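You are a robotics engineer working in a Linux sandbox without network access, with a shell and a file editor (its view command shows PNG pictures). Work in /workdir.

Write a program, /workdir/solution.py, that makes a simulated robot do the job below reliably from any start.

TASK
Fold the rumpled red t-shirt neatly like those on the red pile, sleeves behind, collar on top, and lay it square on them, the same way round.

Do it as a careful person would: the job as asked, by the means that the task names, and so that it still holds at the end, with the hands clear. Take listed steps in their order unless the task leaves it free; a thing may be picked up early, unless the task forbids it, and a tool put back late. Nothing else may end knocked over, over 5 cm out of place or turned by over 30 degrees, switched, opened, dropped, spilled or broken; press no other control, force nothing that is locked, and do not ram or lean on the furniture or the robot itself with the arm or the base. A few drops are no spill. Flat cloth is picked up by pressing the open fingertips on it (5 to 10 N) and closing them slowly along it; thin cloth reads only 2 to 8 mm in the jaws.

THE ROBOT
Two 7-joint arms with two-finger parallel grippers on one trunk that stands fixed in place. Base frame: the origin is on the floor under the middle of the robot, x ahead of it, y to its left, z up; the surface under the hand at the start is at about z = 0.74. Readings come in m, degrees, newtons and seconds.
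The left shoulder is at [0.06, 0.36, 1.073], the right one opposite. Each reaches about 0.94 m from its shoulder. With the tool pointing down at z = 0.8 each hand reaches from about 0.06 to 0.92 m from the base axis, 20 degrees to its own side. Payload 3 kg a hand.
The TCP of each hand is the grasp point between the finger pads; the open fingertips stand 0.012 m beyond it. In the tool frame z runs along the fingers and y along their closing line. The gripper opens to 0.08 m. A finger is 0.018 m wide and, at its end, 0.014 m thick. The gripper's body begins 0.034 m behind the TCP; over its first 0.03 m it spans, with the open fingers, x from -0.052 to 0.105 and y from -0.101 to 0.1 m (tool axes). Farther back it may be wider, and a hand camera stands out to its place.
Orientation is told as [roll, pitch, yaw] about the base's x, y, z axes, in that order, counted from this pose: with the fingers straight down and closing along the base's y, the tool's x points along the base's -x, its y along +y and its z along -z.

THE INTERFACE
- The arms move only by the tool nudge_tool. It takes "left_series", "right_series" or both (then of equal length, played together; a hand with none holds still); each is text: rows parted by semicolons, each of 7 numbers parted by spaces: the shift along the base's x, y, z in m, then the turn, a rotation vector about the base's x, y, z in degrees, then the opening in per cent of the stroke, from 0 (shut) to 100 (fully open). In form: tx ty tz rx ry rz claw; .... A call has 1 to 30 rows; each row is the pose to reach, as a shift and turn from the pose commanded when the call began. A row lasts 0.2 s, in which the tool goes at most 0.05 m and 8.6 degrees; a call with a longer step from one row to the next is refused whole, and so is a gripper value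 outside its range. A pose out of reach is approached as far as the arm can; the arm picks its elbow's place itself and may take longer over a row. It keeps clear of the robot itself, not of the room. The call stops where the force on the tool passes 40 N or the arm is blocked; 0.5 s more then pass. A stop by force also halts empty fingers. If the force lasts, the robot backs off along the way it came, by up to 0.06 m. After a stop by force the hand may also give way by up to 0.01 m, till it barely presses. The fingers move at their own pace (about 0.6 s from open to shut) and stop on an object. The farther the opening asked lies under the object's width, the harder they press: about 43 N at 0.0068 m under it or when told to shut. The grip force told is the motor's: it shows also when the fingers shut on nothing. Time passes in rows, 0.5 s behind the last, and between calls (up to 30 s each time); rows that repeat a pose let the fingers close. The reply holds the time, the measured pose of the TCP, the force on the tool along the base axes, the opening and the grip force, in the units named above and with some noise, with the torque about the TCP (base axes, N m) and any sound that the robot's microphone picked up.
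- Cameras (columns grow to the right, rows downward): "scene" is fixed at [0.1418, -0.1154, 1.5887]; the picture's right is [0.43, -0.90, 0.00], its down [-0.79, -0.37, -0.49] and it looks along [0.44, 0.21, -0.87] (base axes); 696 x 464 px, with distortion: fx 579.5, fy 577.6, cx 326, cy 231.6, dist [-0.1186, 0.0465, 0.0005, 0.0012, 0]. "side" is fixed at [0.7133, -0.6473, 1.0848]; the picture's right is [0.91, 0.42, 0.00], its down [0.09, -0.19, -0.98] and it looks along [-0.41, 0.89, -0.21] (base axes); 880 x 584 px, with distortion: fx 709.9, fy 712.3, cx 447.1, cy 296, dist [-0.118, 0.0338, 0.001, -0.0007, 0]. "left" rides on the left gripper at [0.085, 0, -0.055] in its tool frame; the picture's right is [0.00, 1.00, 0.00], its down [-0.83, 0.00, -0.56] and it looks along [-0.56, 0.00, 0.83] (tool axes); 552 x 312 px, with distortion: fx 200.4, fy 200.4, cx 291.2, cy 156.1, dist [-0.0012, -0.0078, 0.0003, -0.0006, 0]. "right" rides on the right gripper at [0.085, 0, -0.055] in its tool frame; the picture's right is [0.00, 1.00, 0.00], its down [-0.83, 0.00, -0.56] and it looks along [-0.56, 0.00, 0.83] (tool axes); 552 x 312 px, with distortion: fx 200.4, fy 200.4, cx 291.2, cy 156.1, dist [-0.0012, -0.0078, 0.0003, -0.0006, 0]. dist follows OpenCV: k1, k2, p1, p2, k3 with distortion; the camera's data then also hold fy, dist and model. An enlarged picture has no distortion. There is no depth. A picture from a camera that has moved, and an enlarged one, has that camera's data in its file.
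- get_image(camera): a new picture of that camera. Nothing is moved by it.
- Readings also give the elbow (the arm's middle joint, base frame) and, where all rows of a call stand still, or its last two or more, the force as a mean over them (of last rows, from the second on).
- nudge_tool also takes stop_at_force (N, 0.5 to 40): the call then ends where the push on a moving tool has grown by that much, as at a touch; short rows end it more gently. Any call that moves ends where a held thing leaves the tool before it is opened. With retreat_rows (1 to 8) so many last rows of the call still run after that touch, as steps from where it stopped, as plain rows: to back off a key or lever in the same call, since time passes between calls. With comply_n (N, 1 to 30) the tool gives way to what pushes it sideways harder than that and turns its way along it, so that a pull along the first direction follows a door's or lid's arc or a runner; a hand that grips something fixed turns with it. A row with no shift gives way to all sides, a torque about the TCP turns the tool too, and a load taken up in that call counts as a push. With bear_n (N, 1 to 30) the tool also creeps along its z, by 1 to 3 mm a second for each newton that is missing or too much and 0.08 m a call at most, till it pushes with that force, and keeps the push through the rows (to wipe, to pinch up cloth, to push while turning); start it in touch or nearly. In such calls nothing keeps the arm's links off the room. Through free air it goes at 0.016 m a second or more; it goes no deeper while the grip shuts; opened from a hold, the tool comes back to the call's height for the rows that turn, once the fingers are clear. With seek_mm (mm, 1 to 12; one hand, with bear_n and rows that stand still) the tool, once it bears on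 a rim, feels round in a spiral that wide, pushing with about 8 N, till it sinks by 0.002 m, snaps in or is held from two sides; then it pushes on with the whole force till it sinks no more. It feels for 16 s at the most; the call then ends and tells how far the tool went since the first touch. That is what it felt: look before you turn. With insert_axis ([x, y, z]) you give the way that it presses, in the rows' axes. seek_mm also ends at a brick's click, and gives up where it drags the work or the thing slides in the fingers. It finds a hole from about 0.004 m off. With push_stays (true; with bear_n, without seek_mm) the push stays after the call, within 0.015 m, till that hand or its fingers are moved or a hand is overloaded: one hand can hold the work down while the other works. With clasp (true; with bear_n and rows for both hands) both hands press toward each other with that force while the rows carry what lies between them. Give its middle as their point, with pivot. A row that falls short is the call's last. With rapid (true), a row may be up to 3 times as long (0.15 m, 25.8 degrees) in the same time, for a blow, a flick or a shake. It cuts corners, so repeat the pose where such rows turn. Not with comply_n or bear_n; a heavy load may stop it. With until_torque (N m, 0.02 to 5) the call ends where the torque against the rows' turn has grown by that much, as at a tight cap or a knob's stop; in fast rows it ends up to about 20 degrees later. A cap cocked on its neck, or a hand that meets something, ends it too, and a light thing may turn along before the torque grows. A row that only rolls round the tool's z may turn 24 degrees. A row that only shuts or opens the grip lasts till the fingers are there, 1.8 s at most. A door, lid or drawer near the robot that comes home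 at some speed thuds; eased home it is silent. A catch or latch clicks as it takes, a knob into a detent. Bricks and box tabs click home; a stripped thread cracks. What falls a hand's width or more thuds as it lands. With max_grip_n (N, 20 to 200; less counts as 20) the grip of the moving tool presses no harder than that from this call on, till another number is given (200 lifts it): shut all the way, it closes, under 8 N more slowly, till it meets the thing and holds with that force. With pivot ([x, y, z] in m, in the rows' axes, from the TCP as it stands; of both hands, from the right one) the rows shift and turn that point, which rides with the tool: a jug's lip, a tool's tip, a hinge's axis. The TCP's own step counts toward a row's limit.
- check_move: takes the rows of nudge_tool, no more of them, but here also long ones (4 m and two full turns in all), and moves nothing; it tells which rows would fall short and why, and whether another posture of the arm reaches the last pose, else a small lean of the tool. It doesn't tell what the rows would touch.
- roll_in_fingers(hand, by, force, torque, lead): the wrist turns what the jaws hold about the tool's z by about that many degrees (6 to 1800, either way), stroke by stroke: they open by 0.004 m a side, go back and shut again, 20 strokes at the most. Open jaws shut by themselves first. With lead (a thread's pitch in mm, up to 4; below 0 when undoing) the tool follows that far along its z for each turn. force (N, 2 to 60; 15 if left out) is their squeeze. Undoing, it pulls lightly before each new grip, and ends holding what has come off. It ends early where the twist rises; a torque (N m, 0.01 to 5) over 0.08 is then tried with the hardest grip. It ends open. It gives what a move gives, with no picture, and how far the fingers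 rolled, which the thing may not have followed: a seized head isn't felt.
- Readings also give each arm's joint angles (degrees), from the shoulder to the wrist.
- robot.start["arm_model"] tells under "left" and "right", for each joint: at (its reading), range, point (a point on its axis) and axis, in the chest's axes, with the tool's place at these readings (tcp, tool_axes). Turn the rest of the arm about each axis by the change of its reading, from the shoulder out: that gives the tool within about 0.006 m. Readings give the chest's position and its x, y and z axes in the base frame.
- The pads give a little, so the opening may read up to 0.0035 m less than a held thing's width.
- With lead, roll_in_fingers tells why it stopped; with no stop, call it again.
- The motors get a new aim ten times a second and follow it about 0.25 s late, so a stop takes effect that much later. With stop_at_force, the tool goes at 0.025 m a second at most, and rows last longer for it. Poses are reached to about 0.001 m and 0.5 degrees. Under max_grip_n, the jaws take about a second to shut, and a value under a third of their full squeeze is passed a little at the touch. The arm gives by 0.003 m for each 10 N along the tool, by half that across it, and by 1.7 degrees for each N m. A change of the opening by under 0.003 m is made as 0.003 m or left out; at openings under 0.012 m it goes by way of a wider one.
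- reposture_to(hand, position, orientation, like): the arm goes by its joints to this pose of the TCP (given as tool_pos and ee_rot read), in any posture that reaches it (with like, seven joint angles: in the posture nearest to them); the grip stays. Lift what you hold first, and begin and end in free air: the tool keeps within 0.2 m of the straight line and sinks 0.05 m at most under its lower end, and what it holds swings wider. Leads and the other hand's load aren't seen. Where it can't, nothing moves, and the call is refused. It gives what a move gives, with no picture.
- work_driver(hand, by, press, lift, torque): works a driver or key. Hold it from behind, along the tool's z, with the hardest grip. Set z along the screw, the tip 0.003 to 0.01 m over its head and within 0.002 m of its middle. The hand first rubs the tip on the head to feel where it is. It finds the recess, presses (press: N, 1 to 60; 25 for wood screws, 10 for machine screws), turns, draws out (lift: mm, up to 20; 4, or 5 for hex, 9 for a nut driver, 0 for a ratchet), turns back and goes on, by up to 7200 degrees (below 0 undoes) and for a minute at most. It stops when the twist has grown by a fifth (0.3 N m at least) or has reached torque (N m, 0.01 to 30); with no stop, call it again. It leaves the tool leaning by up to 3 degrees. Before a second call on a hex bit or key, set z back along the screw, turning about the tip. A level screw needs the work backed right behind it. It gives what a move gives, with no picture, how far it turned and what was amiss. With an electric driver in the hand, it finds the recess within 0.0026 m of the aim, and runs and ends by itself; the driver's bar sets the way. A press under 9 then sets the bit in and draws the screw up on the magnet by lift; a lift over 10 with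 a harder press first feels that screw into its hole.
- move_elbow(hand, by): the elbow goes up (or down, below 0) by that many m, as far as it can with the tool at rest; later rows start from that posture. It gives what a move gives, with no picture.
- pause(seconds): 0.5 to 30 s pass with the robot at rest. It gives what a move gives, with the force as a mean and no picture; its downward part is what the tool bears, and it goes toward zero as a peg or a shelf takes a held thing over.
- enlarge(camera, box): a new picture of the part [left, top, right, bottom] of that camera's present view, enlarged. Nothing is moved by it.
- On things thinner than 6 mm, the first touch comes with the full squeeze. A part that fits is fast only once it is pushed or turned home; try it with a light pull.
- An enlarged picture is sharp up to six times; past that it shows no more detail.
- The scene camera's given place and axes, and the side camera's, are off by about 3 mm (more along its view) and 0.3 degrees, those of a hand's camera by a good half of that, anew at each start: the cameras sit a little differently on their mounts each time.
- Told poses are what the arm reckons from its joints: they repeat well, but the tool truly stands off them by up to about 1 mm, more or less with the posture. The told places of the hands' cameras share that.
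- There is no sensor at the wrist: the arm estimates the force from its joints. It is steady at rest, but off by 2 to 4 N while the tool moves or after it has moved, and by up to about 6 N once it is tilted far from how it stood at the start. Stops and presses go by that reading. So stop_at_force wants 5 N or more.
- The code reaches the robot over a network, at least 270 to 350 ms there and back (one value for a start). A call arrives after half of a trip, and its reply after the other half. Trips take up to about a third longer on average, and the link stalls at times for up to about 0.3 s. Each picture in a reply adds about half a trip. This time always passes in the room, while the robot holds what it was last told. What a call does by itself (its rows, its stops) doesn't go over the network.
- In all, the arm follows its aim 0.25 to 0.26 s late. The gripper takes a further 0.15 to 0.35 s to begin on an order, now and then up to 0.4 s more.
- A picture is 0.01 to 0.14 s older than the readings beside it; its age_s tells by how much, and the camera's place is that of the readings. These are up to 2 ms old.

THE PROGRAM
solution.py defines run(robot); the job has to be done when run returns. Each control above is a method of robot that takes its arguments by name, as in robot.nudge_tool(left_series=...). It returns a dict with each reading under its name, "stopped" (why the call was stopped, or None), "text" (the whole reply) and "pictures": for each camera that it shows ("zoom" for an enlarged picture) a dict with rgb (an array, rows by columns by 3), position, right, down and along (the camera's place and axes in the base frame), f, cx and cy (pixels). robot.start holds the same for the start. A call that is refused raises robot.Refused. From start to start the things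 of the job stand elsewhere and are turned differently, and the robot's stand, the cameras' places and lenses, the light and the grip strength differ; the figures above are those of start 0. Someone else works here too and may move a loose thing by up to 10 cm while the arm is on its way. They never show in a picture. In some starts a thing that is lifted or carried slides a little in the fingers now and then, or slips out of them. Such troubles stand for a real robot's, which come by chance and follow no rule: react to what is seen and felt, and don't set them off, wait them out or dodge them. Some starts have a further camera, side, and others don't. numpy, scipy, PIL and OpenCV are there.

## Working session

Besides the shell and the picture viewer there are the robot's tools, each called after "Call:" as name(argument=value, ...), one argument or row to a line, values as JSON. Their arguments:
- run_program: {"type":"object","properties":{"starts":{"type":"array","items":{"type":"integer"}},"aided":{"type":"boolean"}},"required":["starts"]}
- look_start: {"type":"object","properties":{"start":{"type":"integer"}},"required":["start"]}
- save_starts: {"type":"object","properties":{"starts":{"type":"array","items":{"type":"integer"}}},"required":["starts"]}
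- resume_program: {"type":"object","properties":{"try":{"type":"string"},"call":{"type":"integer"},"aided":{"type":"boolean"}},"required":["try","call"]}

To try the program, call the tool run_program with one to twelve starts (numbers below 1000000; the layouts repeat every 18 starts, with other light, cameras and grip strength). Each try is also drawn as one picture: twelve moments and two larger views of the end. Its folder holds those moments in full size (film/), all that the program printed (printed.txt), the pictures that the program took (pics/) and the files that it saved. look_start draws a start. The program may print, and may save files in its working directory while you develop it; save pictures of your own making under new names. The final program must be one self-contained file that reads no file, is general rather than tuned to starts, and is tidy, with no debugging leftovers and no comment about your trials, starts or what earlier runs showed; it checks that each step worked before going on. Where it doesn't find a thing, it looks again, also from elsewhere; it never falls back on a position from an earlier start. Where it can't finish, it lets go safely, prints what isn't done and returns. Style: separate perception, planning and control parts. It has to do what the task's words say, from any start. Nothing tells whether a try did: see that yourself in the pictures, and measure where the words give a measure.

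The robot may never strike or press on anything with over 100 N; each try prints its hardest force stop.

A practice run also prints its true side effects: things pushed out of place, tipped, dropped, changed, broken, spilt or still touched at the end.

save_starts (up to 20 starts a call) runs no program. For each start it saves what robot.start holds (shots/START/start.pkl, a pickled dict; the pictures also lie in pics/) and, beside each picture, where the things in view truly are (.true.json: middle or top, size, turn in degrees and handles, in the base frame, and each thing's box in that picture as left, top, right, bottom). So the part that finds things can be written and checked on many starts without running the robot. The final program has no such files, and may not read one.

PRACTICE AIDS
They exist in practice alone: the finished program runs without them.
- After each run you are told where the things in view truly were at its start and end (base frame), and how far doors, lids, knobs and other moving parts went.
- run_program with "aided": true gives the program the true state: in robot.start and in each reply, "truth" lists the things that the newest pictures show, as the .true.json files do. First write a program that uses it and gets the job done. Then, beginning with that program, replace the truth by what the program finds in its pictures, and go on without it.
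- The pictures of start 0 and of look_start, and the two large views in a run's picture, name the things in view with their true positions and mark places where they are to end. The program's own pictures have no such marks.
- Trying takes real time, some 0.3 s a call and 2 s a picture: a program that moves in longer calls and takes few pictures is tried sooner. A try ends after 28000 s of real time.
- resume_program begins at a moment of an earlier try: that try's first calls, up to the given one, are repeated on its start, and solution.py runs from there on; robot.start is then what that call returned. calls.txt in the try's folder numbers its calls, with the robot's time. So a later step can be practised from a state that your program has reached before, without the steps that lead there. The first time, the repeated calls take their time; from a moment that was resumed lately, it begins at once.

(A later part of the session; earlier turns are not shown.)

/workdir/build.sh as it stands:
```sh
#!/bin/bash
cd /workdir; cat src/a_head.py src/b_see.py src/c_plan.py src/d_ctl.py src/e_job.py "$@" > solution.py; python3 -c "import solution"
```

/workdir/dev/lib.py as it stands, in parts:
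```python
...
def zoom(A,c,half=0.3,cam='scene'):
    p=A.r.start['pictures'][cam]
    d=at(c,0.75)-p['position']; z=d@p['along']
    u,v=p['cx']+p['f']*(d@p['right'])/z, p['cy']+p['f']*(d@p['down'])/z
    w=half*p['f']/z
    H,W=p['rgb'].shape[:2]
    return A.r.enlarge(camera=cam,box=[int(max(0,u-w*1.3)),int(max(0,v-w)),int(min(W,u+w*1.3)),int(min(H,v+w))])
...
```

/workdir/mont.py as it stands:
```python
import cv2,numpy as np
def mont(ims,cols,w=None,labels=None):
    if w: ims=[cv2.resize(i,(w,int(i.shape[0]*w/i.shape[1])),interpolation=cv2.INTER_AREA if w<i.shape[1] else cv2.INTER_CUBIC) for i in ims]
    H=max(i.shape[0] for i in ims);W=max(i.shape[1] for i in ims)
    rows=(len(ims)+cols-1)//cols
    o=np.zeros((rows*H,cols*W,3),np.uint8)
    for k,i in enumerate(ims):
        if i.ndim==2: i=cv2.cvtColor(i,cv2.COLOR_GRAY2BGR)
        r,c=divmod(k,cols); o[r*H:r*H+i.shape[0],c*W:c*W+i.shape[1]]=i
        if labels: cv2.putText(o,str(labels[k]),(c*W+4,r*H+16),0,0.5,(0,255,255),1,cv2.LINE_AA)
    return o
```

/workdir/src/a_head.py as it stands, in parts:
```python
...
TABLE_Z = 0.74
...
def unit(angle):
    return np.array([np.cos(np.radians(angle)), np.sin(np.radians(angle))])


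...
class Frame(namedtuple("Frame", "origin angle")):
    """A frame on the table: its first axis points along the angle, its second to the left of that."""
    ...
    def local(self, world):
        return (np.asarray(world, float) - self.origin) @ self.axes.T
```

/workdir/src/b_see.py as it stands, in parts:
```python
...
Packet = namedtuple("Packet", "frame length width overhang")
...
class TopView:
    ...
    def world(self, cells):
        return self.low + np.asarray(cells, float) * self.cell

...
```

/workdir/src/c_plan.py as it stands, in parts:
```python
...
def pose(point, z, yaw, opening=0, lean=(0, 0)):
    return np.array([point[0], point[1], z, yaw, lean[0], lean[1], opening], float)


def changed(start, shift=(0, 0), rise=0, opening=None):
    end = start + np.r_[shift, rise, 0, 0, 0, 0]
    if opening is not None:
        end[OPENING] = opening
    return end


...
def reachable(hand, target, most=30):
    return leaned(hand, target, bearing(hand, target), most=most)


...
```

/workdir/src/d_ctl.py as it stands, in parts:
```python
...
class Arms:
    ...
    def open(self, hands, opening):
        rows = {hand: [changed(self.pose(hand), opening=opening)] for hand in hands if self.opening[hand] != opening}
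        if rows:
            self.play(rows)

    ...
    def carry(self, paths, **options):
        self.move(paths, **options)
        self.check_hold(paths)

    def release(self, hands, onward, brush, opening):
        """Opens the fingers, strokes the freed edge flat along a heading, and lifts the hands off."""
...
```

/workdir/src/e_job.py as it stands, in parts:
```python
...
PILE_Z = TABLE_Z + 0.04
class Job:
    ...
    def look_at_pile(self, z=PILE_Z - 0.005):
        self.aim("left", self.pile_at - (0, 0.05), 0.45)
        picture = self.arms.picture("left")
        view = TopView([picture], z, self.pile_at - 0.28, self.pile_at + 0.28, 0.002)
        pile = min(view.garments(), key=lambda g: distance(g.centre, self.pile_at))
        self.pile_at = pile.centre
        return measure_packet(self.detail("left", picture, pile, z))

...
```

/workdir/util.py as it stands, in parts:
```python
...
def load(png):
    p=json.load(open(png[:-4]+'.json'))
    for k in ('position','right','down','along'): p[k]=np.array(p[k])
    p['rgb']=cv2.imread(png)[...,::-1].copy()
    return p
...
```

View /workdir/view/a.png

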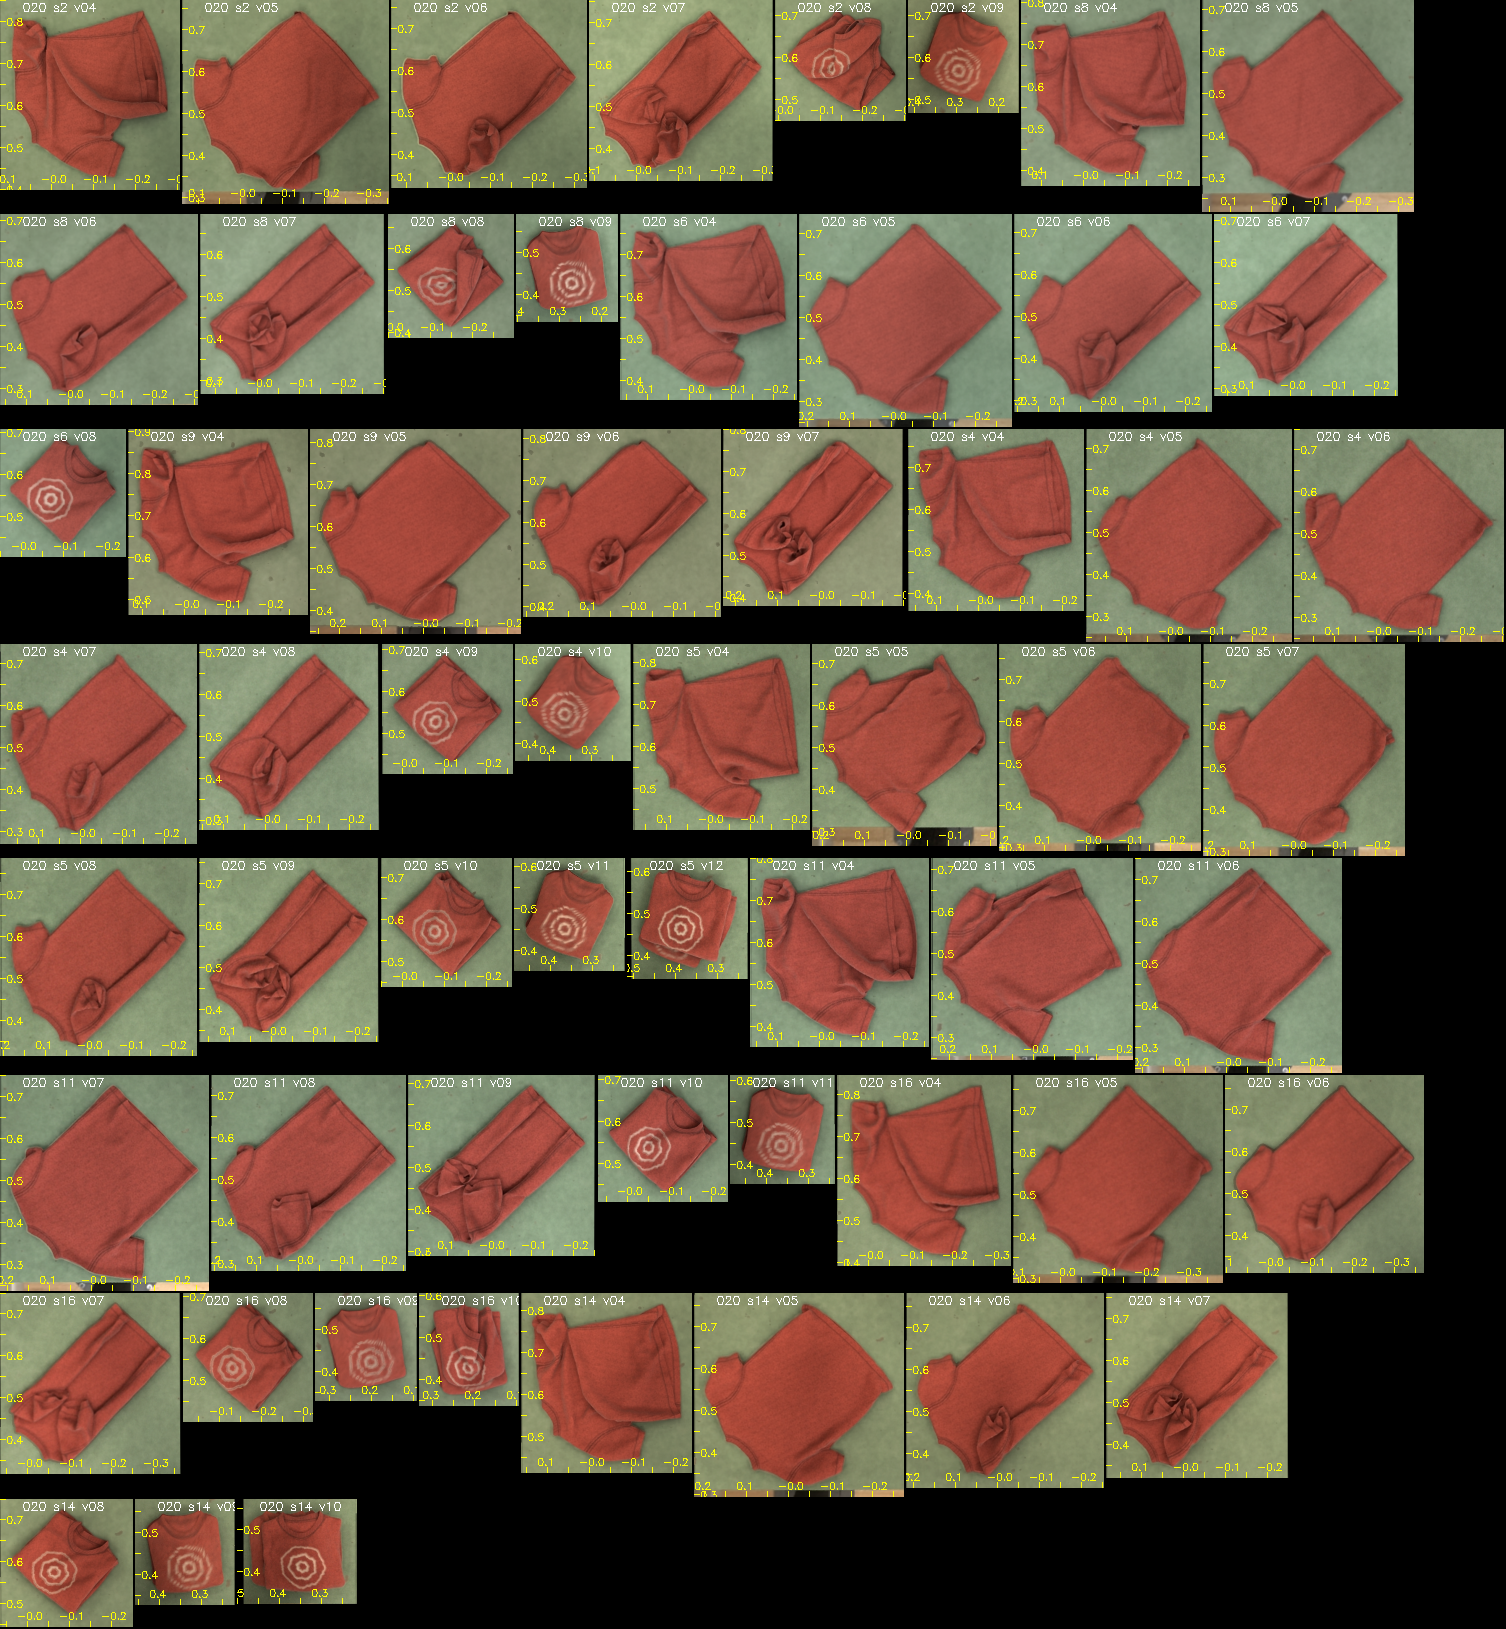

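```bash
cd /workdir && python3 - <<'E'
import cv2,glob
from mont import *
F=[]
for s,n in ((5,5),(14,5)):
    f=sorted(glob.glob(f'runs/020_start{s}/pics/*.png'))[-4:]; F+=f
f=sorted(glob.glob('runs/020_start16/pics/*.png'))[-5:]; F+=f[:3]+f[4:]
cv2.imwrite('view/a.png',mont([cv2.imread(x) for x in F],4,480,[x.split('/')[1]+' '+x.split('/')[-1] for x in F]))
E
tail -32 runs/020_start5/log.txt | cut -c1-170
```

```text
[go] t=262.5 real=901 
    r 0.420 -0.320 1.160 | 90 -0 0 | F -0 1 -0 | gap 80.1 | el -0.06 -0.38 1.38 | q 7 -36 -1 140 -0 76 -84
[go] t=264.6 real=903 
    l 0.487 0.302 1.115 | -90 0 15 | F -1 1 1 | gap 11.7 | el 0.03 0.37 1.40 | q 14 -20 -0 134 -15 71 -71
[open/aim] t=267.4 real=905 
    l 0.487 0.303 1.115 | -90 0 15 | F -1 0 0 | gap 79.8 | el 0.03 0.37 1.40 | q 14 -20 -0 133 -15 71 -71
> detail 11 G((0.487 0.357) a0.030 p32.3)
> measure_packet P[F[(0.403 0.393) -22.8] 0.1886 0.1689 0.0015]
[go] t=270.4 real=909 
    r 0.520 -0.250 0.950 | 90 -0 25 | F -1 2 0 | gap 80.1 | el 0.13 -0.36 1.39 | q 33 -2 -26 142 36 43 -110
[go] t=273.9 real=912 
    l 0.598 0.009 0.856 | 3 0 -0 | F -0 0 0 | gap 79.8 | el 0.26 0.23 1.30 | q 34 32 -0 107 1 41 36
[open/pinch] t=275.5 real=913 
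    l 0.598 0.009 0.856 | 3 0 -0 | F -1 0 -0 | gap 33.6 | el 0.26 0.23 1.30 | q 34 32 -0 106 1 41 36
[pinch/take] t=276.9 real=915 
    l 0.597 0.009 0.767 | 3 -0 0 | F -1 0 0 | gap 33.6 | el 0.29 0.21 1.25 | q 34 43 -0 104 0 34 36
[pinch/take] t=279.4 real=931 
    l 0.598 0.009 0.761 | 3 0 0 | F -1 0 6 | gap 3.3 | el 0.29 0.21 1.25 | q 34 43 -0 104 0 33 36
[tr_drag] t=284.4 real=958 
    l 0.501 0.351 0.812 | 25 -0 0 | F 1 1 0 | gap 3.0 | el 0.22 0.34 1.36 | q 11 14 -9 148 7 18 21
[tr_drag] t=287.7 real=989 
    l 0.446 0.468 0.810 | 25 0 0 | F 1 -2 1 | gap 3.0 | el 0.20 0.38 1.37 | q -1 11 -12 155 9 15 3
[release/tr_drag] t=290.9 real=1008 
    l 0.442 0.476 0.900 | 25 0 0 | F 0 2 -2 | gap 24.0 | el 0.10 0.38 1.40 | q -1 -7 -16 156 -4 31 11
[go] t=292.8 real=1010 
    r 0.420 -0.320 1.160 | 90 0 -0 | F -0 0 0 | gap 80.1 | el -0.06 -0.38 1.38 | q 7 -36 -1 140 -0 76 -83
[go] t=295.8 real=1012 
    l 0.487 0.300 1.115 | -90 -0 15 | F -0 2 -0 | gap 24.0 | el 0.03 0.37 1.40 | q 14 -20 -0 133 -16 71 -71
[open/aim] t=297.7 real=1014 
    l 0.487 0.301 1.115 | -90 -0 15 | F -0 2 0 | gap 80.1 | el 0.03 0.37 1.40 | q 14 -20 -0 133 -15 71 -70
> detail 12 G((0.487 0.374) a0.038 p37.4)
> measure_packet P[F[(0.387 0.401) -16.5] 0.2073 0.1965 0.0039]
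```

View /workdir/view/a.png

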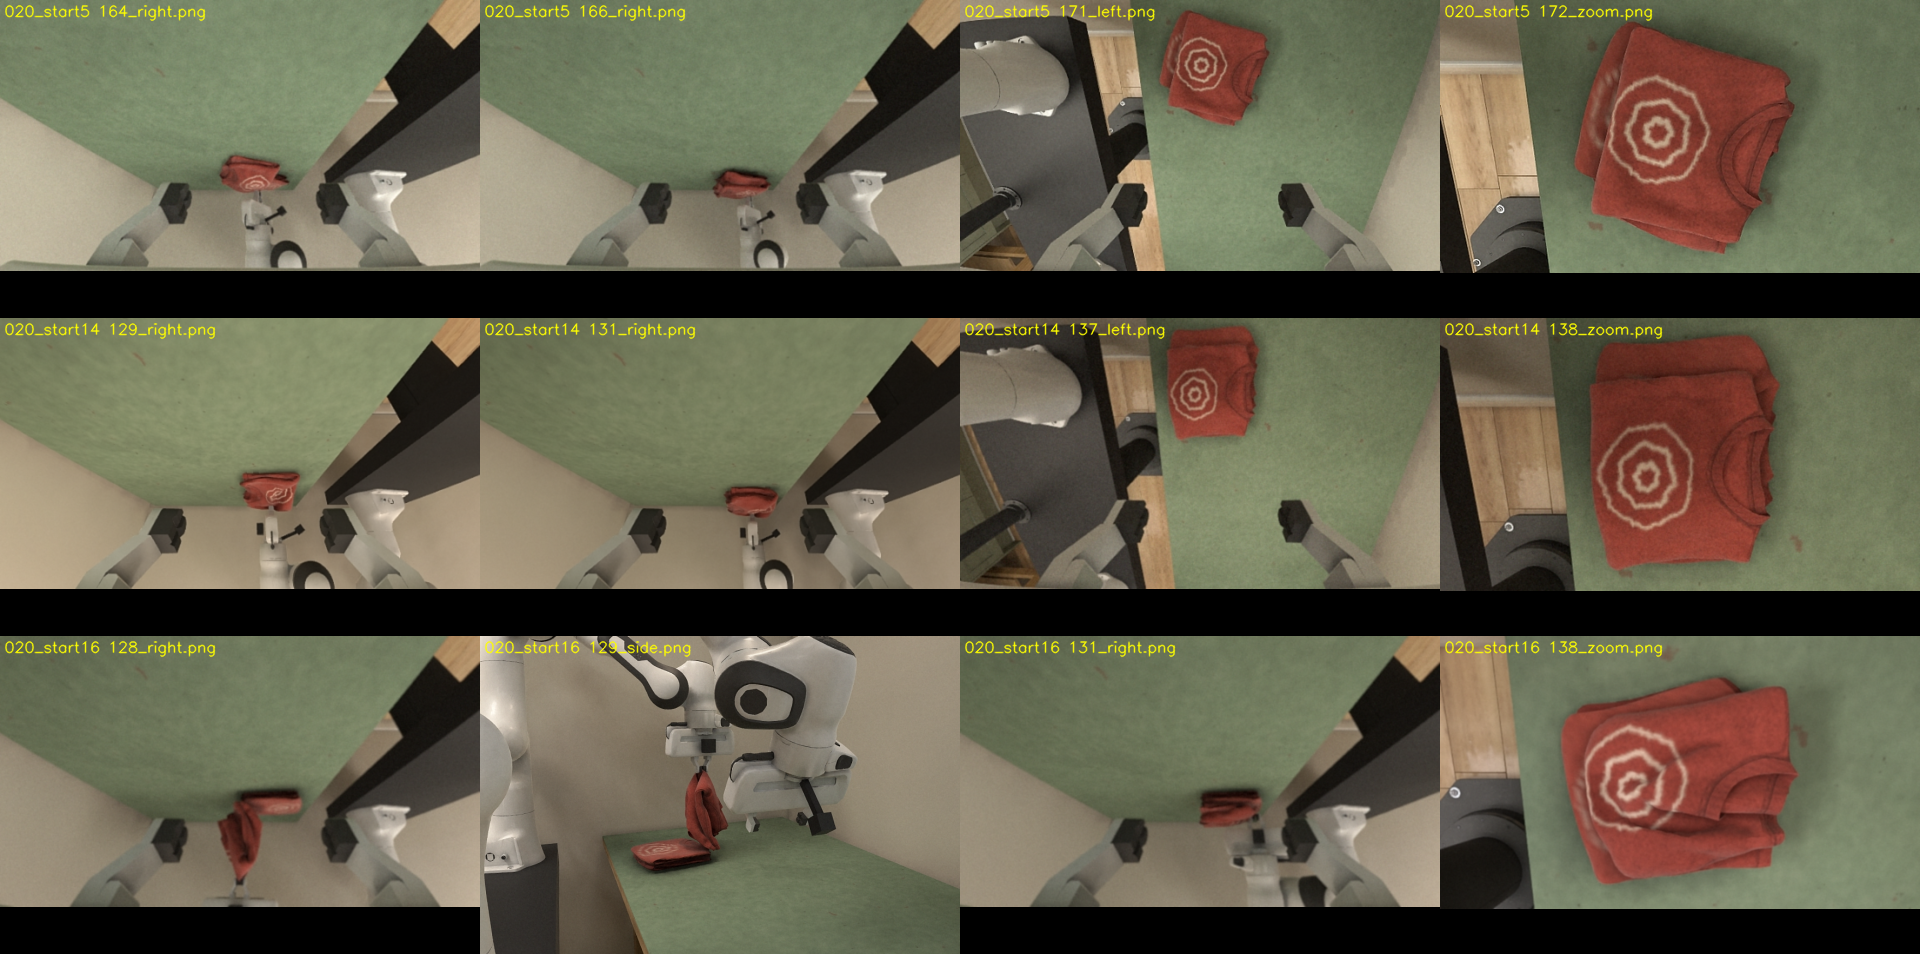

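```bash
cd /workdir && for s in 8 2 0 17 9 7 4 6 11; do echo "== $s"; grep -v '^  File\|^    [a-z_]*[.(]\|^    raise\|^Traceback\|^    \^\|^$\|^The above\|^    try\|^    def' runs/020_start$s/log.txt | tail -9 | cut -c1-210; done
```

```text
== 8
    l 0.556 0.322 1.002 | -87 -1 -1 | F 3 -1 0 | gap 3.8 | el 0.14 0.48 1.36 | q -91 25 98 132 -29 57 -62
    r 0.568 0.169 1.002 | 93 22 24 | F -0 -2 0 | gap 1.8 | el 0.20 -0.20 1.32 | q 51 25 -5 107 7 16 -52
    !! ['the left forearm leant on something, up to 20 N', 'stops so far: 1']
EXC ^^^^^^^^^^^^^^^^^^^^^
    ~~~~~~~~~~^^^^^^^^^^^^^^^^^^^^^^^^^^^^^^^^^^^^^^^^^^^^^^^^^^^^^^^^^
    ~~~~~~~~~^^^^^^^^^^^^^^^^^^
    ~~~~~~~~~^^^^^^^^^^^^^^^^^^^^^^^^^^^^^^^^^^^^^^^^^^^^^^^^^^^^^^^^^^^^^^^^^^^^^^^^^^^^^^^^^^^^
         ~~~~~^^^^^^^^^^^^
<run_path>.Trouble: a move was stopped: stopped in row 30 (left hand): the arm was blocked; the commanded pose is now the measured one
== 2
    l 0.599 -0.036 0.759 | -134 -7 -7 | F -1 1 7 | gap 5.3 | el 0.31 0.21 1.22 | q 31 48 5 95 10 39 -109
    r 0.467 -0.172 0.758 | 46 10 11 | F -0 -2 7 | gap 0.0 | el 0.28 -0.31 1.31 | q 1 31 32 143 65 -12 -85
EXC Traceback (most recent call last):
    ~^^^^^^^^^^^^^^^^^^^^^^^
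    arms=job.arms; m=plan_transfer(packet,pile,PILE_Z); job.take(m.pinches)
                                                        ~~~~~~~~^^^^^^^^^^^
    ~~~~~~~~~~~~~~~^^^^^^^^^
    ~~~~~~~~~~~~~~~^^^^^^^
<run_path>.Trouble: the right hand holds no cloth
== 0
EXC py", line 863, in _lrun
         ~~~~^^^
    shirt, frame = self.flatten()
                   ~~~~~~~~~~~~^^
    ~~~~~~~~~~~~~~~~~^^^^^^^^^^^^^^^^^^^^^^^^^^^^^^^^^^^^^^^^^^^^^^^^^^^^^^^^
    ~~~~~~~~~^^^^^^^^^^^^^^
    ~~~~~~~~~~~~^^^^^^^^^^^^^^^^^^^^^^^^^^^^^^^^^^^^^^^^^
         ~~~^^^^^^^
<run_path>.Trouble: the left arm finds no way: it found no way there; nothing moved
== 17
EXC py", line 863, in _lrun
         ~~~~^^^
    shirt, frame = self.flatten()
                   ~~~~~~~~~~~~^^
    ~~~~~~~~~~~~~~~~~^^^^^^^^^^^^^^^^^^^^^^^^^^^^^^^^^^^^^^^^^^^^^^^^^^^^^^^^
    ~~~~~~~~~^^^^^^^^^^^^^^
    ~~~~~~~~~~~~^^^^^^^^^^^^^^^^^^^^^^^^^^^^^^^^^^^^^^^^^
         ~~~^^^^^^^
<run_path>.Trouble: the left arm finds no way: it found no way there; nothing moved
== 9
    l 0.533 0.196 0.756 | -135 -7 -8 | F 0 0 7 | gap 0.0 | el 0.28 0.31 1.31 | q 10 30 7 131 14 24 -131
    r 0.414 0.077 0.756 | 45 11 11 | F -1 -1 7 | gap 2.9 | el 0.17 -0.13 1.28 | q 67 36 -9 128 41 2 -26
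EXC Traceback (most recent call last):
         ~~~~^^^
    ~~~~~~~~~^^^^^^^^^^^^^^^^^^^^^^^^^^^^^^^^^^^^^^^^^^^^^^^^^^^^^^^^^^^^^^^^^^^^^
    ~~~~~~~~~^^^^^^^^^^^^^^
    ~~~~~~~~~~~~~~~^^^^^^^^^
    ~~~~~~~~~~~~~~~^^^^^^^
<run_path>.Trouble: the left hand holds no cloth
== 7
    l 0.447 -0.127 0.754 | -44 11 -11 | F -2 1 6 | gap 0.0 | el 0.26 0.17 1.26 | q 42 41 6 116 -31 9 32
    r 0.666 -0.248 0.755 | 136 0 0 | F -3 3 6 | gap 2.6 | el 0.33 -0.32 1.26 | q 9 41 2 110 -2 28 -124
EXC Traceback (most recent call last):
         ~~~~^^^
    ~~~~~~~~~^^^^^^^^^^^^^^^^^^^^^^^^^^^^^^^^^^^^^^^^^^^^^^^^^^^^^^^^^^^^^^^^^^^^^^^^^^^^^^^^^^^
    ~~~~~~~~~^^^^^^^^^^^^^^
    ~~~~~~~~~~~~~~~^^^^^^^^^
    ~~~~~~~~~~~~~~~^^^^^^^
<run_path>.Trouble: the left hand holds no cloth
== 4
    l 0.564 0.009 0.767 | 3 -0 0 | F -1 -0 1 | gap 33.6 | el 0.28 0.21 1.26 | q 36 39 -1 111 1 30 37
[pinch/take] t=248.8 real=862 
    l 0.565 0.009 0.761 | 3 0 -0 | F -1 -0 6 | gap 0.0 | el 0.28 0.21 1.26 | q 36 40 -1 111 1 29 37
EXC Traceback (most recent call last):
    ~^^^^^^^^^^^^^^^^^^^^^^^
    ~~~~~~~~^^^^^^^^^^^^^^
    ~~~~~~~~~~~~~~~^^^^^^^^^
    ~~~~~~~~~~~~~~~^^^^^^^
<run_path>.Trouble: the left hand holds no cloth
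== 6
    r 0.551 -0.200 0.853 | 46 10 11 | F 1 -0 -0 | gap 11.8 | el 0.23 -0.37 1.35 | q -19 18 34 142 -8 10 -26
[go] t=183.1 real=739 
    l 0.420 0.320 1.160 | -90 0 -0 | F 1 -0 2 | gap 11.8 | el -0.06 0.38 1.38 | q 7 -36 -1 140 -0 76 -83
[go] t=186.1 real=741 
    r 0.570 -0.084 1.196 | 90 0 -15 | F -1 -1 -1 | gap 11.8 | el 0.16 -0.28 1.37 | q 48 9 -17 88 -10 91 -58
[open/aim] t=187.9 real=743 
    r 0.570 -0.084 1.195 | 90 0 -15 | F -1 -1 -1 | gap 79.5 | el 0.16 -0.28 1.37 | q 48 9 -16 88 -10 91 -58
> detail 8 G((0.573 -0.111) a0.025 p0.0)
> measure_packet None
== 11
[release/tr_drag] t=294.0 real=1113 stopped in row 6 (left hand): the force on the tool passed its limit at 40 N (the readings are from after the stop); the commanded pose is now the measured one
    l 0.491 0.450 0.835 | -12 0 1 | F -1 -4 -2 | gap 24.1 | el 0.20 0.37 1.37 | q 7 10 -18 149 6 21 -27
    !! ['stops so far: 1, the hardest at 40 N']
EXC e "solution.py", line 888, in tr_drag
    ~~~~~~~~~~~~^^^^^^^^^^^^^^^^^^^^^^^^^^^^^^^^^^^^^^^^^
    ~~~~~~~~~^^^^^^^^^^^^^^^^^
    ~~~~~~~~~^^^^^^^^^^^^^^^^^^^^^^^^^^^^^^^^^^^^^^^^^^^^^^^^^^^^^^^^^^^^^^^^^^^^^^^^^^^^^^^^^^^^
         ~~~~~^^^^^^^^^^^^
<run_path>.Trouble: a move was stopped: stopped in row 6 (left hand): the force on the tool passed its limit at 40 N (the readings are from after the stop); the commanded pose is now the measured one
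```

View /workdir/runs/020_start8/film.png

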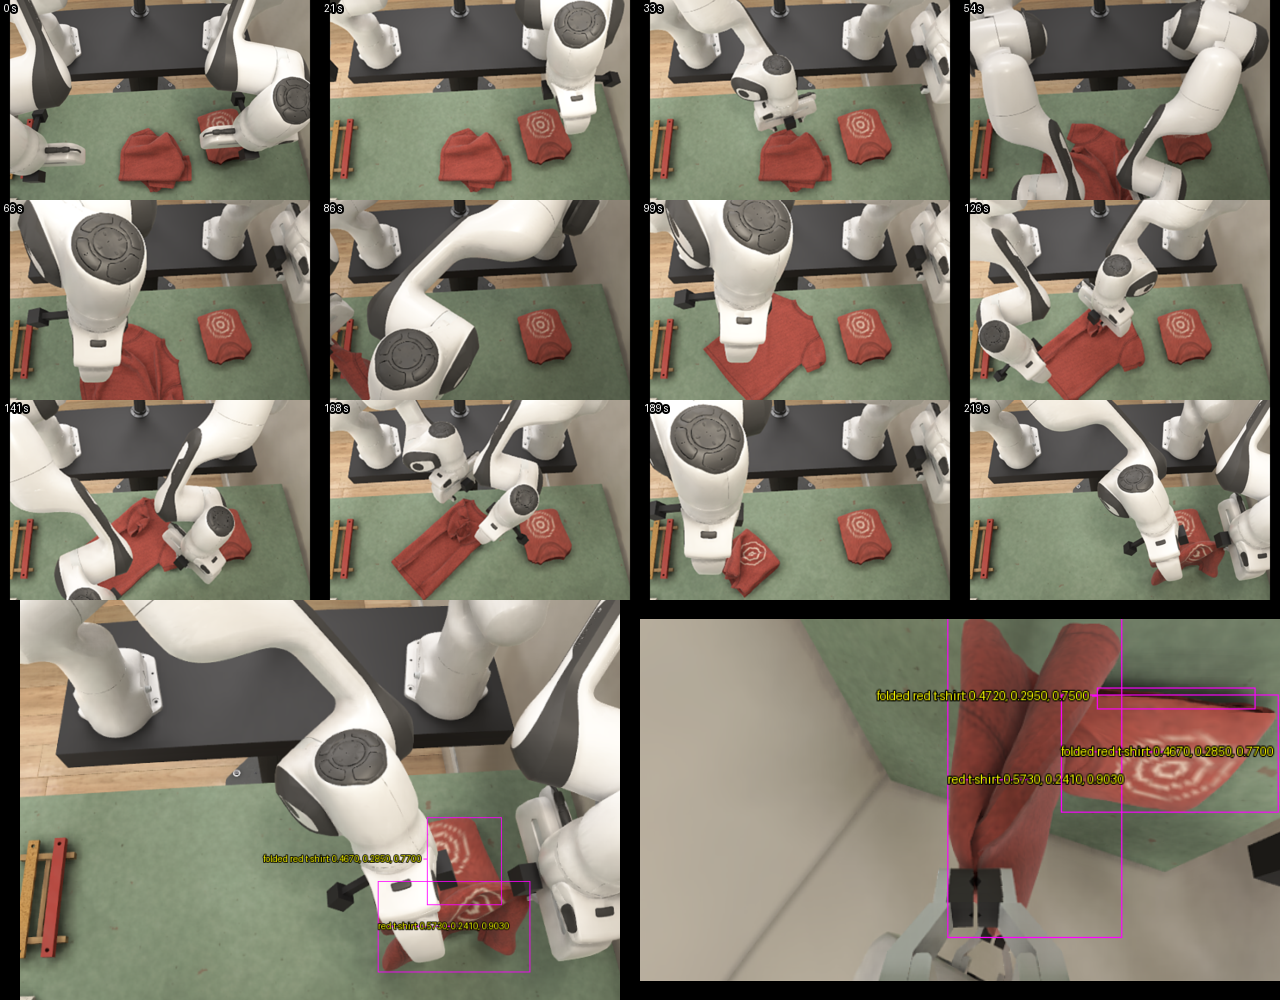

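```bash
cd /workdir && tail -22 runs/020_start5/calls.txt | cut -c1-110; python3 - <<'E'
import json,glob
f=glob.glob('/workdir/shots/5/pics/*scene*.true.json')[0]
for t in json.load(open(f))['things']: print({k:v for k,v in t.items() if k not in('box',)})
E
```

```text
117 258.9 s get_image
118 259.5 s enlarge
119 262.5 s reposture_to
120 264.6 s reposture_to
121 267.4 s nudge_tool
122 267.7 s get_image
123 268.2 s enlarge
124 270.4 s reposture_to
125 273.9 s reposture_to
126 275.5 s nudge_tool
127 276.9 s nudge_tool
128 279.4 s nudge_tool
129 284.4 s nudge_tool
130 284.7 s get_image
131 287.7 s nudge_tool
132 288.1 s get_image
133 290.9 s nudge_tool
134 292.8 s reposture_to
135 295.8 s reposture_to
136 297.7 s nudge_tool
137 298.0 s get_image
138 298.5 s enlarge
{'name': 'red t-shirt', 'centre': [0.579, 0.05, 0.756], 'corners': [[0.514, 0.14, 0.742], [0.517, -0.074, 0.742], [0.697, -0.051, 0.752], [0.595, 0.182, 0.753]], 'top_z': 0.799, 'own_corners': [[0.513, -0.01, 0.742], [0.697, -0.051, 0.752], [0.663, 0.048, 0.749], [0.585, 0.162, 0.741]], 'lies_open': 0.36, 'neck': [0.669, 0.019, 0.747]}
{'name': 'folded red t-shirt', 'centre': [0.489, 0.354, 0.77], 'size': [0.18, 0.199, 0.02], 'yaw': -112.0, 'tilt': 0, 'foot_top_z': [0.76, 0.781]}
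{'name': 'folded red t-shirt', 'centre': [0.492, 0.356, 0.75], 'size': [0.18, 0.199, 0.02], 'yaw': -115.0, 'tilt': 0, 'foot_top_z': [0.737, 0.762]}
{'name': 'red clamp bar', 'centre': [0.522, -0.447, 0.758], 'size': [0.224, 0.022, 0.012], 'yaw': 0.0, 'tilt': 0, 'foot_top_z': [0.752, 0.764]}
{'name': 'bar rest', 'centre': [0.522, -0.475, 0.746], 'size': [0.11, 0.172, 0.012], 'yaw': -90.0, 'tilt': 0, 'foot_top_z': [0.74, 0.752]}
{'name': 'cork strip', 'centre': [0.522, -0.503, 0.755], 'size': [0.224, 0.022, 0.006], 'yaw': 0.0, 'tilt': 0, 'foot_top_z': [0.752, 0.758]}
```

```bash
cd /workdir && cat > dev/x21.py <<'E'

def truth(arms,tag):
    r=arms.robot.get_image(camera='right'); out=[]
    for t in r['truth'] if isinstance(r['truth'],list) else r['truth']['things']:
        if t['name'].startswith('folded'): out.append('%s z%.3f %.0f'%(np.round(PILE.frame.local(t['centre'][:2])-(0.094,0),3),t['centre'][2],t['yaw']))
        elif t['name']=='red t-shirt': out.append('shirt %s top %.3f'%(np.round(PILE.frame.local(t['centre'][:2])-(0.094,0),3),t['top_z']))
    print(tag,' | '.join(sorted(out)))
PILE=Packet(Frame(np.array([0.403,0.393]),-22.8),0.1886,0.1689,0)
def drag(robot,prof,way,snaps,lead=138):
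    job=Job(robot); arms=job.arms; arms.yaw['left']=3; arms.yaw['right']=90; arms.opening['left']=0; job.pile_at=np.array([0.49,0.354])
    p0=arms.pose('left'); p1=PILE.frame.world((0.01,0.078)); d=unit(PILE.frame.angle+lead)
    P_=lambda p,z:reachable('left',pose(p,TABLE_Z+z,25))
    truth(arms,'start'); arms.carry({'left':[changed(p0,rise=0.01),P_(p1-0.30*d,0.04)]},way=0.02); pend=[]
    for s,h in prof:
        pend.append(P_(p1-s*d,h))
        if snaps or (s,h)==prof[-1]: arms.carry({'left':pend},way=way); pend=[]; truth(arms,'%.2f'%s)
    arms.release(['left'],PILE.frame.angle+lead,0.0,30); job.look_at_pile(PILE_Z+0.01)
E
echo "def run(robot): drag(robot,[(0.24,0.075),(0.20,0.075),(0.16,0.075),(0.12,0.075),(0.08,0.075),(0.04,0.075),(0,0.07),(-0.02,0.07)],0.02,True)" > dev/v.py; ./build.sh dev/dbg.py dev/x21.py dev/v.py
```

```text
(no output)
```

Call:
resume_program(
  try="020_start5",
  call=128,
  aided=true,
)

```text
start 5: the program ran to its end; ended at 308 s after 24 calls; force stops 0; side effects: none; picture: runs/021_start5/film.png
truly, at the start (base frame, m): red t-shirt middle [0.579, 0.05, 0.756], its own corners (two of the hem, then the upper outer ends) [[0.513, -0.01, 0.742], [0.697, -0.051, 0.752], [0.663, 0.048, 0.749], [0.585, 0.162, 0.741]], the middle of its top edge [0.669, 0.019, 0.747], 36% lying open; folded red t-shirt middle [0.489, 0.354, 0.77], turned -112.0 degrees; folded red t-shirt middle [0.492, 0.356, 0.75], turned -115.0 degrees; red clamp bar middle [0.522, -0.447, 0.758], turned 0.0 degrees; bar rest middle [0.522, -0.475, 0.746], turned -90.0 degrees; cork strip middle [0.522, -0.503, 0.755], turned 0.0 degrees
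truly, at the end (base frame, m): red t-shirt middle [0.478, 0.38, 0.791], its own corners (two of the hem, then the upper outer ends) [[0.577, 0.385, 0.793], [0.533, 0.28, 0.792], [0.478, 0.36, 0.786], [0.49, 0.385, 0.791]], the middle of its top edge [0.566, 0.367, 0.793], 31% lying open; folded red t-shirt middle [0.477, 0.385, 0.77], turned -114.0 degrees; folded red t-shirt middle [0.488, 0.366, 0.75], turned -116.0 degrees; red clamp bar middle [0.522, -0.447, 0.758], turned 0.0 degrees
start [ 0.    -0.003] z0.770 -112 | [0.002 0.   ] z0.750 -115 | shirt [ 0.273 -0.376] top 0.781
0.24 [ 0.    -0.003] z0.770 -112 | [0.002 0.   ] z0.750 -115 | shirt [ 0.152 -0.151] top 0.810
0.20 [ 0.    -0.003] z0.770 -112 | [0.002 0.   ] z0.750 -115 | shirt [ 0.129 -0.125] top 0.810
0.16 [ 0.    -0.003] z0.770 -112 | [0.002 0.   ] z0.750 -115 | shirt [ 0.105 -0.099] top 0.810
0.12 [ 0.    -0.003] z0.770 -112 | [0.002 0.   ] z0.750 -115 | shirt [ 0.078 -0.073] top 0.810
0.08 [-0.001 -0.002] z0.770 -112 | [0.002 0.   ] z0.750 -115 | shirt [ 0.05  -0.047] top 0.810
0.04 [-0.     0.004] z0.750 -115 | [-0.01   0.009] z0.770 -114 | shirt [ 0.023 -0.021] top 0.810
0.00 [-0.005  0.008] z0.750 -116 | [-0.023  0.021] z0.770 -114 | shirt [-0.005  0.004] top 0.811
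-0.02 [-0.005  0.008] z0.750 -116 | [-0.023  0.021] z0.770 -114 | shirt [-0.02   0.017] top 0.814
```

```bash
cd /workdir && echo "def run(robot): drag(robot,[(0.24,0.075),(0.16,0.085),(0.12,0.12),(0.085,0.145),(0.05,0.15),(0.02,0.11),(0,0.07)],0.02,True)" > dev/v.py; ./build.sh dev/dbg.py dev/x21.py dev/v.py
```

```text
(no output)
```

Call:
resume_program(
  try="020_start5",
  call=128,
  aided=true,
)

```text
start 5: the program ran to its end; ended at 307 s after 22 calls; force stops 0; side effects: none; picture: runs/022_start5/film.png
truly, at the start (base frame, m): red t-shirt middle [0.579, 0.05, 0.756], its own corners (two of the hem, then the upper outer ends) [[0.513, -0.01, 0.742], [0.697, -0.051, 0.752], [0.663, 0.048, 0.749], [0.585, 0.162, 0.741]], the middle of its top edge [0.669, 0.019, 0.747], 36% lying open; folded red t-shirt middle [0.489, 0.354, 0.77], turned -112.0 degrees; folded red t-shirt middle [0.492, 0.356, 0.75], turned -115.0 degrees; red clamp bar middle [0.522, -0.447, 0.758], turned 0.0 degrees; bar rest middle [0.522, -0.475, 0.746], turned -90.0 degrees; cork strip middle [0.522, -0.503, 0.755], turned 0.0 degrees
truly, at the end (base frame, m): red t-shirt middle [0.487, 0.361, 0.791], its own corners (two of the hem, then the upper outer ends) [[0.586, 0.367, 0.794], [0.541, 0.262, 0.793], [0.488, 0.341, 0.786], [0.499, 0.365, 0.791]], the middle of its top edge [0.576, 0.344, 0.789], 32% lying open; folded red t-shirt middle [0.489, 0.354, 0.77], turned -112.0 degrees; folded red t-shirt middle [0.492, 0.356, 0.75], turned -115.0 degrees; red clamp bar middle [0.522, -0.447, 0.758], turned 0.0 degrees
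start [ 0.    -0.003] z0.770 -112 | [0.002 0.   ] z0.750 -115 | shirt [ 0.273 -0.376] top 0.781
0.24 [ 0.    -0.003] z0.770 -112 | [0.002 0.   ] z0.750 -115 | shirt [ 0.152 -0.151] top 0.810
0.16 [ 0.    -0.003] z0.770 -112 | [0.002 0.   ] z0.750 -115 | shirt [ 0.103 -0.097] top 0.819
0.12 [ 0.    -0.003] z0.770 -112 | [0.002 0.   ] z0.750 -115 | shirt [ 0.071 -0.064] top 0.855
0.09 [ 0.    -0.003] z0.770 -112 | [0.002 0.   ] z0.750 -115 | shirt [ 0.043 -0.039] top 0.880
0.05 [ 0.    -0.003] z0.770 -112 | [0.002 0.   ] z0.750 -115 | shirt [ 0.009 -0.01 ] top 0.885
0.02 [ 0.    -0.003] z0.770 -112 | [0.002 0.   ] z0.750 -115 | shirt [ 0.003 -0.004] top 0.845
0.00 [ 0.    -0.003] z0.770 -112 | [0.002 0.   ] z0.750 -115 | shirt [-0.004  0.003] top 0.816
```

```bash
cd /workdir && echo "def run(robot): drag(robot,[(0.24,0.075),(0.0,0.075)],0.048,False)" > dev/v.py; ./build.sh dev/dbg.py dev/x21.py dev/v.py
```

```text
(no output)
```

Call:
resume_program(
  try="020_start5",
  call=128,
  aided=true,
)

```text
start 5: the program ran to its end; ended at 298 s after 10 calls; force stops 0; side effects: none; picture: runs/023_start5/film.png
truly, at the start (base frame, m): red t-shirt middle [0.579, 0.05, 0.756], its own corners (two of the hem, then the upper outer ends) [[0.513, -0.01, 0.742], [0.697, -0.051, 0.752], [0.663, 0.048, 0.749], [0.585, 0.162, 0.741]], the middle of its top edge [0.669, 0.019, 0.747], 36% lying open; folded red t-shirt middle [0.489, 0.354, 0.77], turned -112.0 degrees; folded red t-shirt middle [0.492, 0.356, 0.75], turned -115.0 degrees; red clamp bar middle [0.522, -0.447, 0.758], turned 0.0 degrees; bar rest middle [0.522, -0.475, 0.746], turned -90.0 degrees; cork strip middle [0.522, -0.503, 0.755], turned 0.0 degrees
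truly, at the end (base frame, m): red t-shirt middle [0.487, 0.362, 0.789], its own corners (two of the hem, then the upper outer ends) [[0.585, 0.368, 0.788], [0.541, 0.263, 0.778], [0.487, 0.343, 0.786], [0.499, 0.367, 0.791]], the middle of its top edge [0.575, 0.349, 0.789], 30% lying open; folded red t-shirt middle [0.475, 0.388, 0.77], turned -113.0 degrees; folded red t-shirt middle [0.49, 0.361, 0.75], turned -115.0 degrees; red clamp bar middle [0.522, -0.447, 0.758], turned 0.0 degrees
start [ 0.    -0.003] z0.770 -112 | [0.002 0.   ] z0.750 -115 | shirt [ 0.273 -0.376] top 0.781
0.00 [-0.001  0.004] z0.750 -115 | [-0.026  0.023] z0.770 -113 | shirt [-0.005  0.005] top 0.810
```

```bash
cd /workdir; python3 - <<'E'
import cv2,glob
from mont import *
F=[sorted(glob.glob(f'runs/{r}_start5/pics/*zoom.png'))[-1] for r in ('021','022','023')]
cv2.imwrite('view/a.png',mont([cv2.imread(x) for x in F],3,520,[x.split('/')[1] for x in F]))
E
```

```text
(no output)
```

View /workdir/view/a.png

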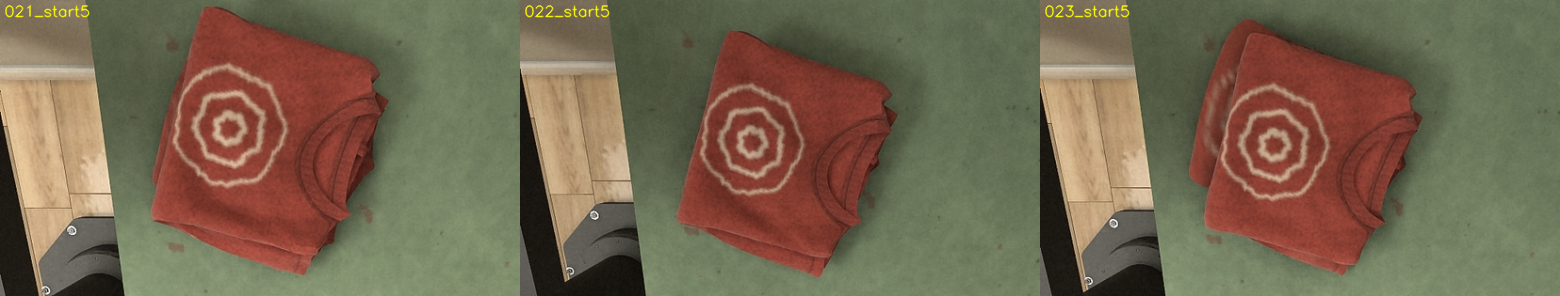

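```bash
cd /workdir && echo "def run(robot): drag(robot,[(0.27,0.12),(0.28,0.22),(0.30,0.34),(0.24,0.34),(0.24,0.29),(0.20,0.23),(0.07,0.11),(0,0.07)],0.02,True)" > dev/v.py; ./build.sh dev/dbg.py dev/x21.py dev/v.py
```

```text
(no output)
```

Call:
resume_program(
  try="020_start5",
  call=128,
  aided=true,
)

```text
start 5: the program ran to its end; ended at 312 s after 24 calls; force stops 0; side effects: none; picture: runs/024_start5/film.png
truly, at the start (base frame, m): red t-shirt middle [0.579, 0.05, 0.756], its own corners (two of the hem, then the upper outer ends) [[0.513, -0.01, 0.742], [0.697, -0.051, 0.752], [0.663, 0.048, 0.749], [0.585, 0.162, 0.741]], the middle of its top edge [0.669, 0.019, 0.747], 36% lying open; folded red t-shirt middle [0.489, 0.354, 0.77], turned -112.0 degrees; folded red t-shirt middle [0.492, 0.356, 0.75], turned -115.0 degrees; red clamp bar middle [0.522, -0.447, 0.758], turned 0.0 degrees; bar rest middle [0.522, -0.475, 0.746], turned -90.0 degrees; cork strip middle [0.522, -0.503, 0.755], turned 0.0 degrees
truly, at the end (base frame, m): red t-shirt middle [0.5, 0.345, 0.793], its own corners (two of the hem, then the upper outer ends) [[0.565, 0.351, 0.791], [0.478, 0.258, 0.742], [0.599, 0.233, 0.743], [0.49, 0.334, 0.788]], the middle of its top edge [0.546, 0.311, 0.782], 28% lying open; folded red t-shirt middle [0.489, 0.354, 0.77], turned -112.0 degrees; folded red t-shirt middle [0.492, 0.356, 0.75], turned -115.0 degrees; red clamp bar middle [0.522, -0.447, 0.758], turned 0.0 degrees
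start [ 0.    -0.003] z0.770 -112 | [0.002 0.   ] z0.750 -115 | shirt [ 0.273 -0.376] top 0.781
0.27 [ 0.    -0.003] z0.770 -112 | [0.002 0.   ] z0.750 -115 | shirt [ 0.156 -0.154] top 0.855
0.28 [ 0.    -0.003] z0.770 -112 | [0.002 0.   ] z0.750 -115 | shirt [ 0.129 -0.119] top 0.955
0.30 [ 0.    -0.003] z0.770 -112 | [0.002 0.   ] z0.750 -115 | shirt [ 0.14  -0.124] top 1.074
0.24 [ 0.    -0.003] z0.770 -112 | [0.002 0.   ] z0.750 -115 | shirt [ 0.097 -0.085] top 1.075
0.24 [ 0.    -0.003] z0.770 -112 | [0.002 0.   ] z0.750 -115 | shirt [ 0.097 -0.085] top 1.025
0.20 [ 0.    -0.003] z0.770 -112 | [0.002 0.   ] z0.750 -115 | shirt [ 0.08  -0.068] top 0.965
0.07 [ 0.    -0.003] z0.770 -112 | [0.002 0.   ] z0.750 -115 | shirt [ 0.048 -0.041] top 0.845
0.00 [ 0.    -0.003] z0.770 -112 | [0.002 0.   ] z0.750 -115 | shirt [ 0.012 -0.005] top 0.829
```

```bash
cd /workdir && python3 - <<'E'
import cv2,glob
from mont import *
F=sorted(glob.glob(f'runs/024_start5/pics/*.png')); F=[F[-7],F[-4],F[-1]]
cv2.imwrite('view/a.png',mont([cv2.imread(x) for x in F],3,520,[x.split('/')[-1] for x in F]))
E
```

```text
(no output)
```

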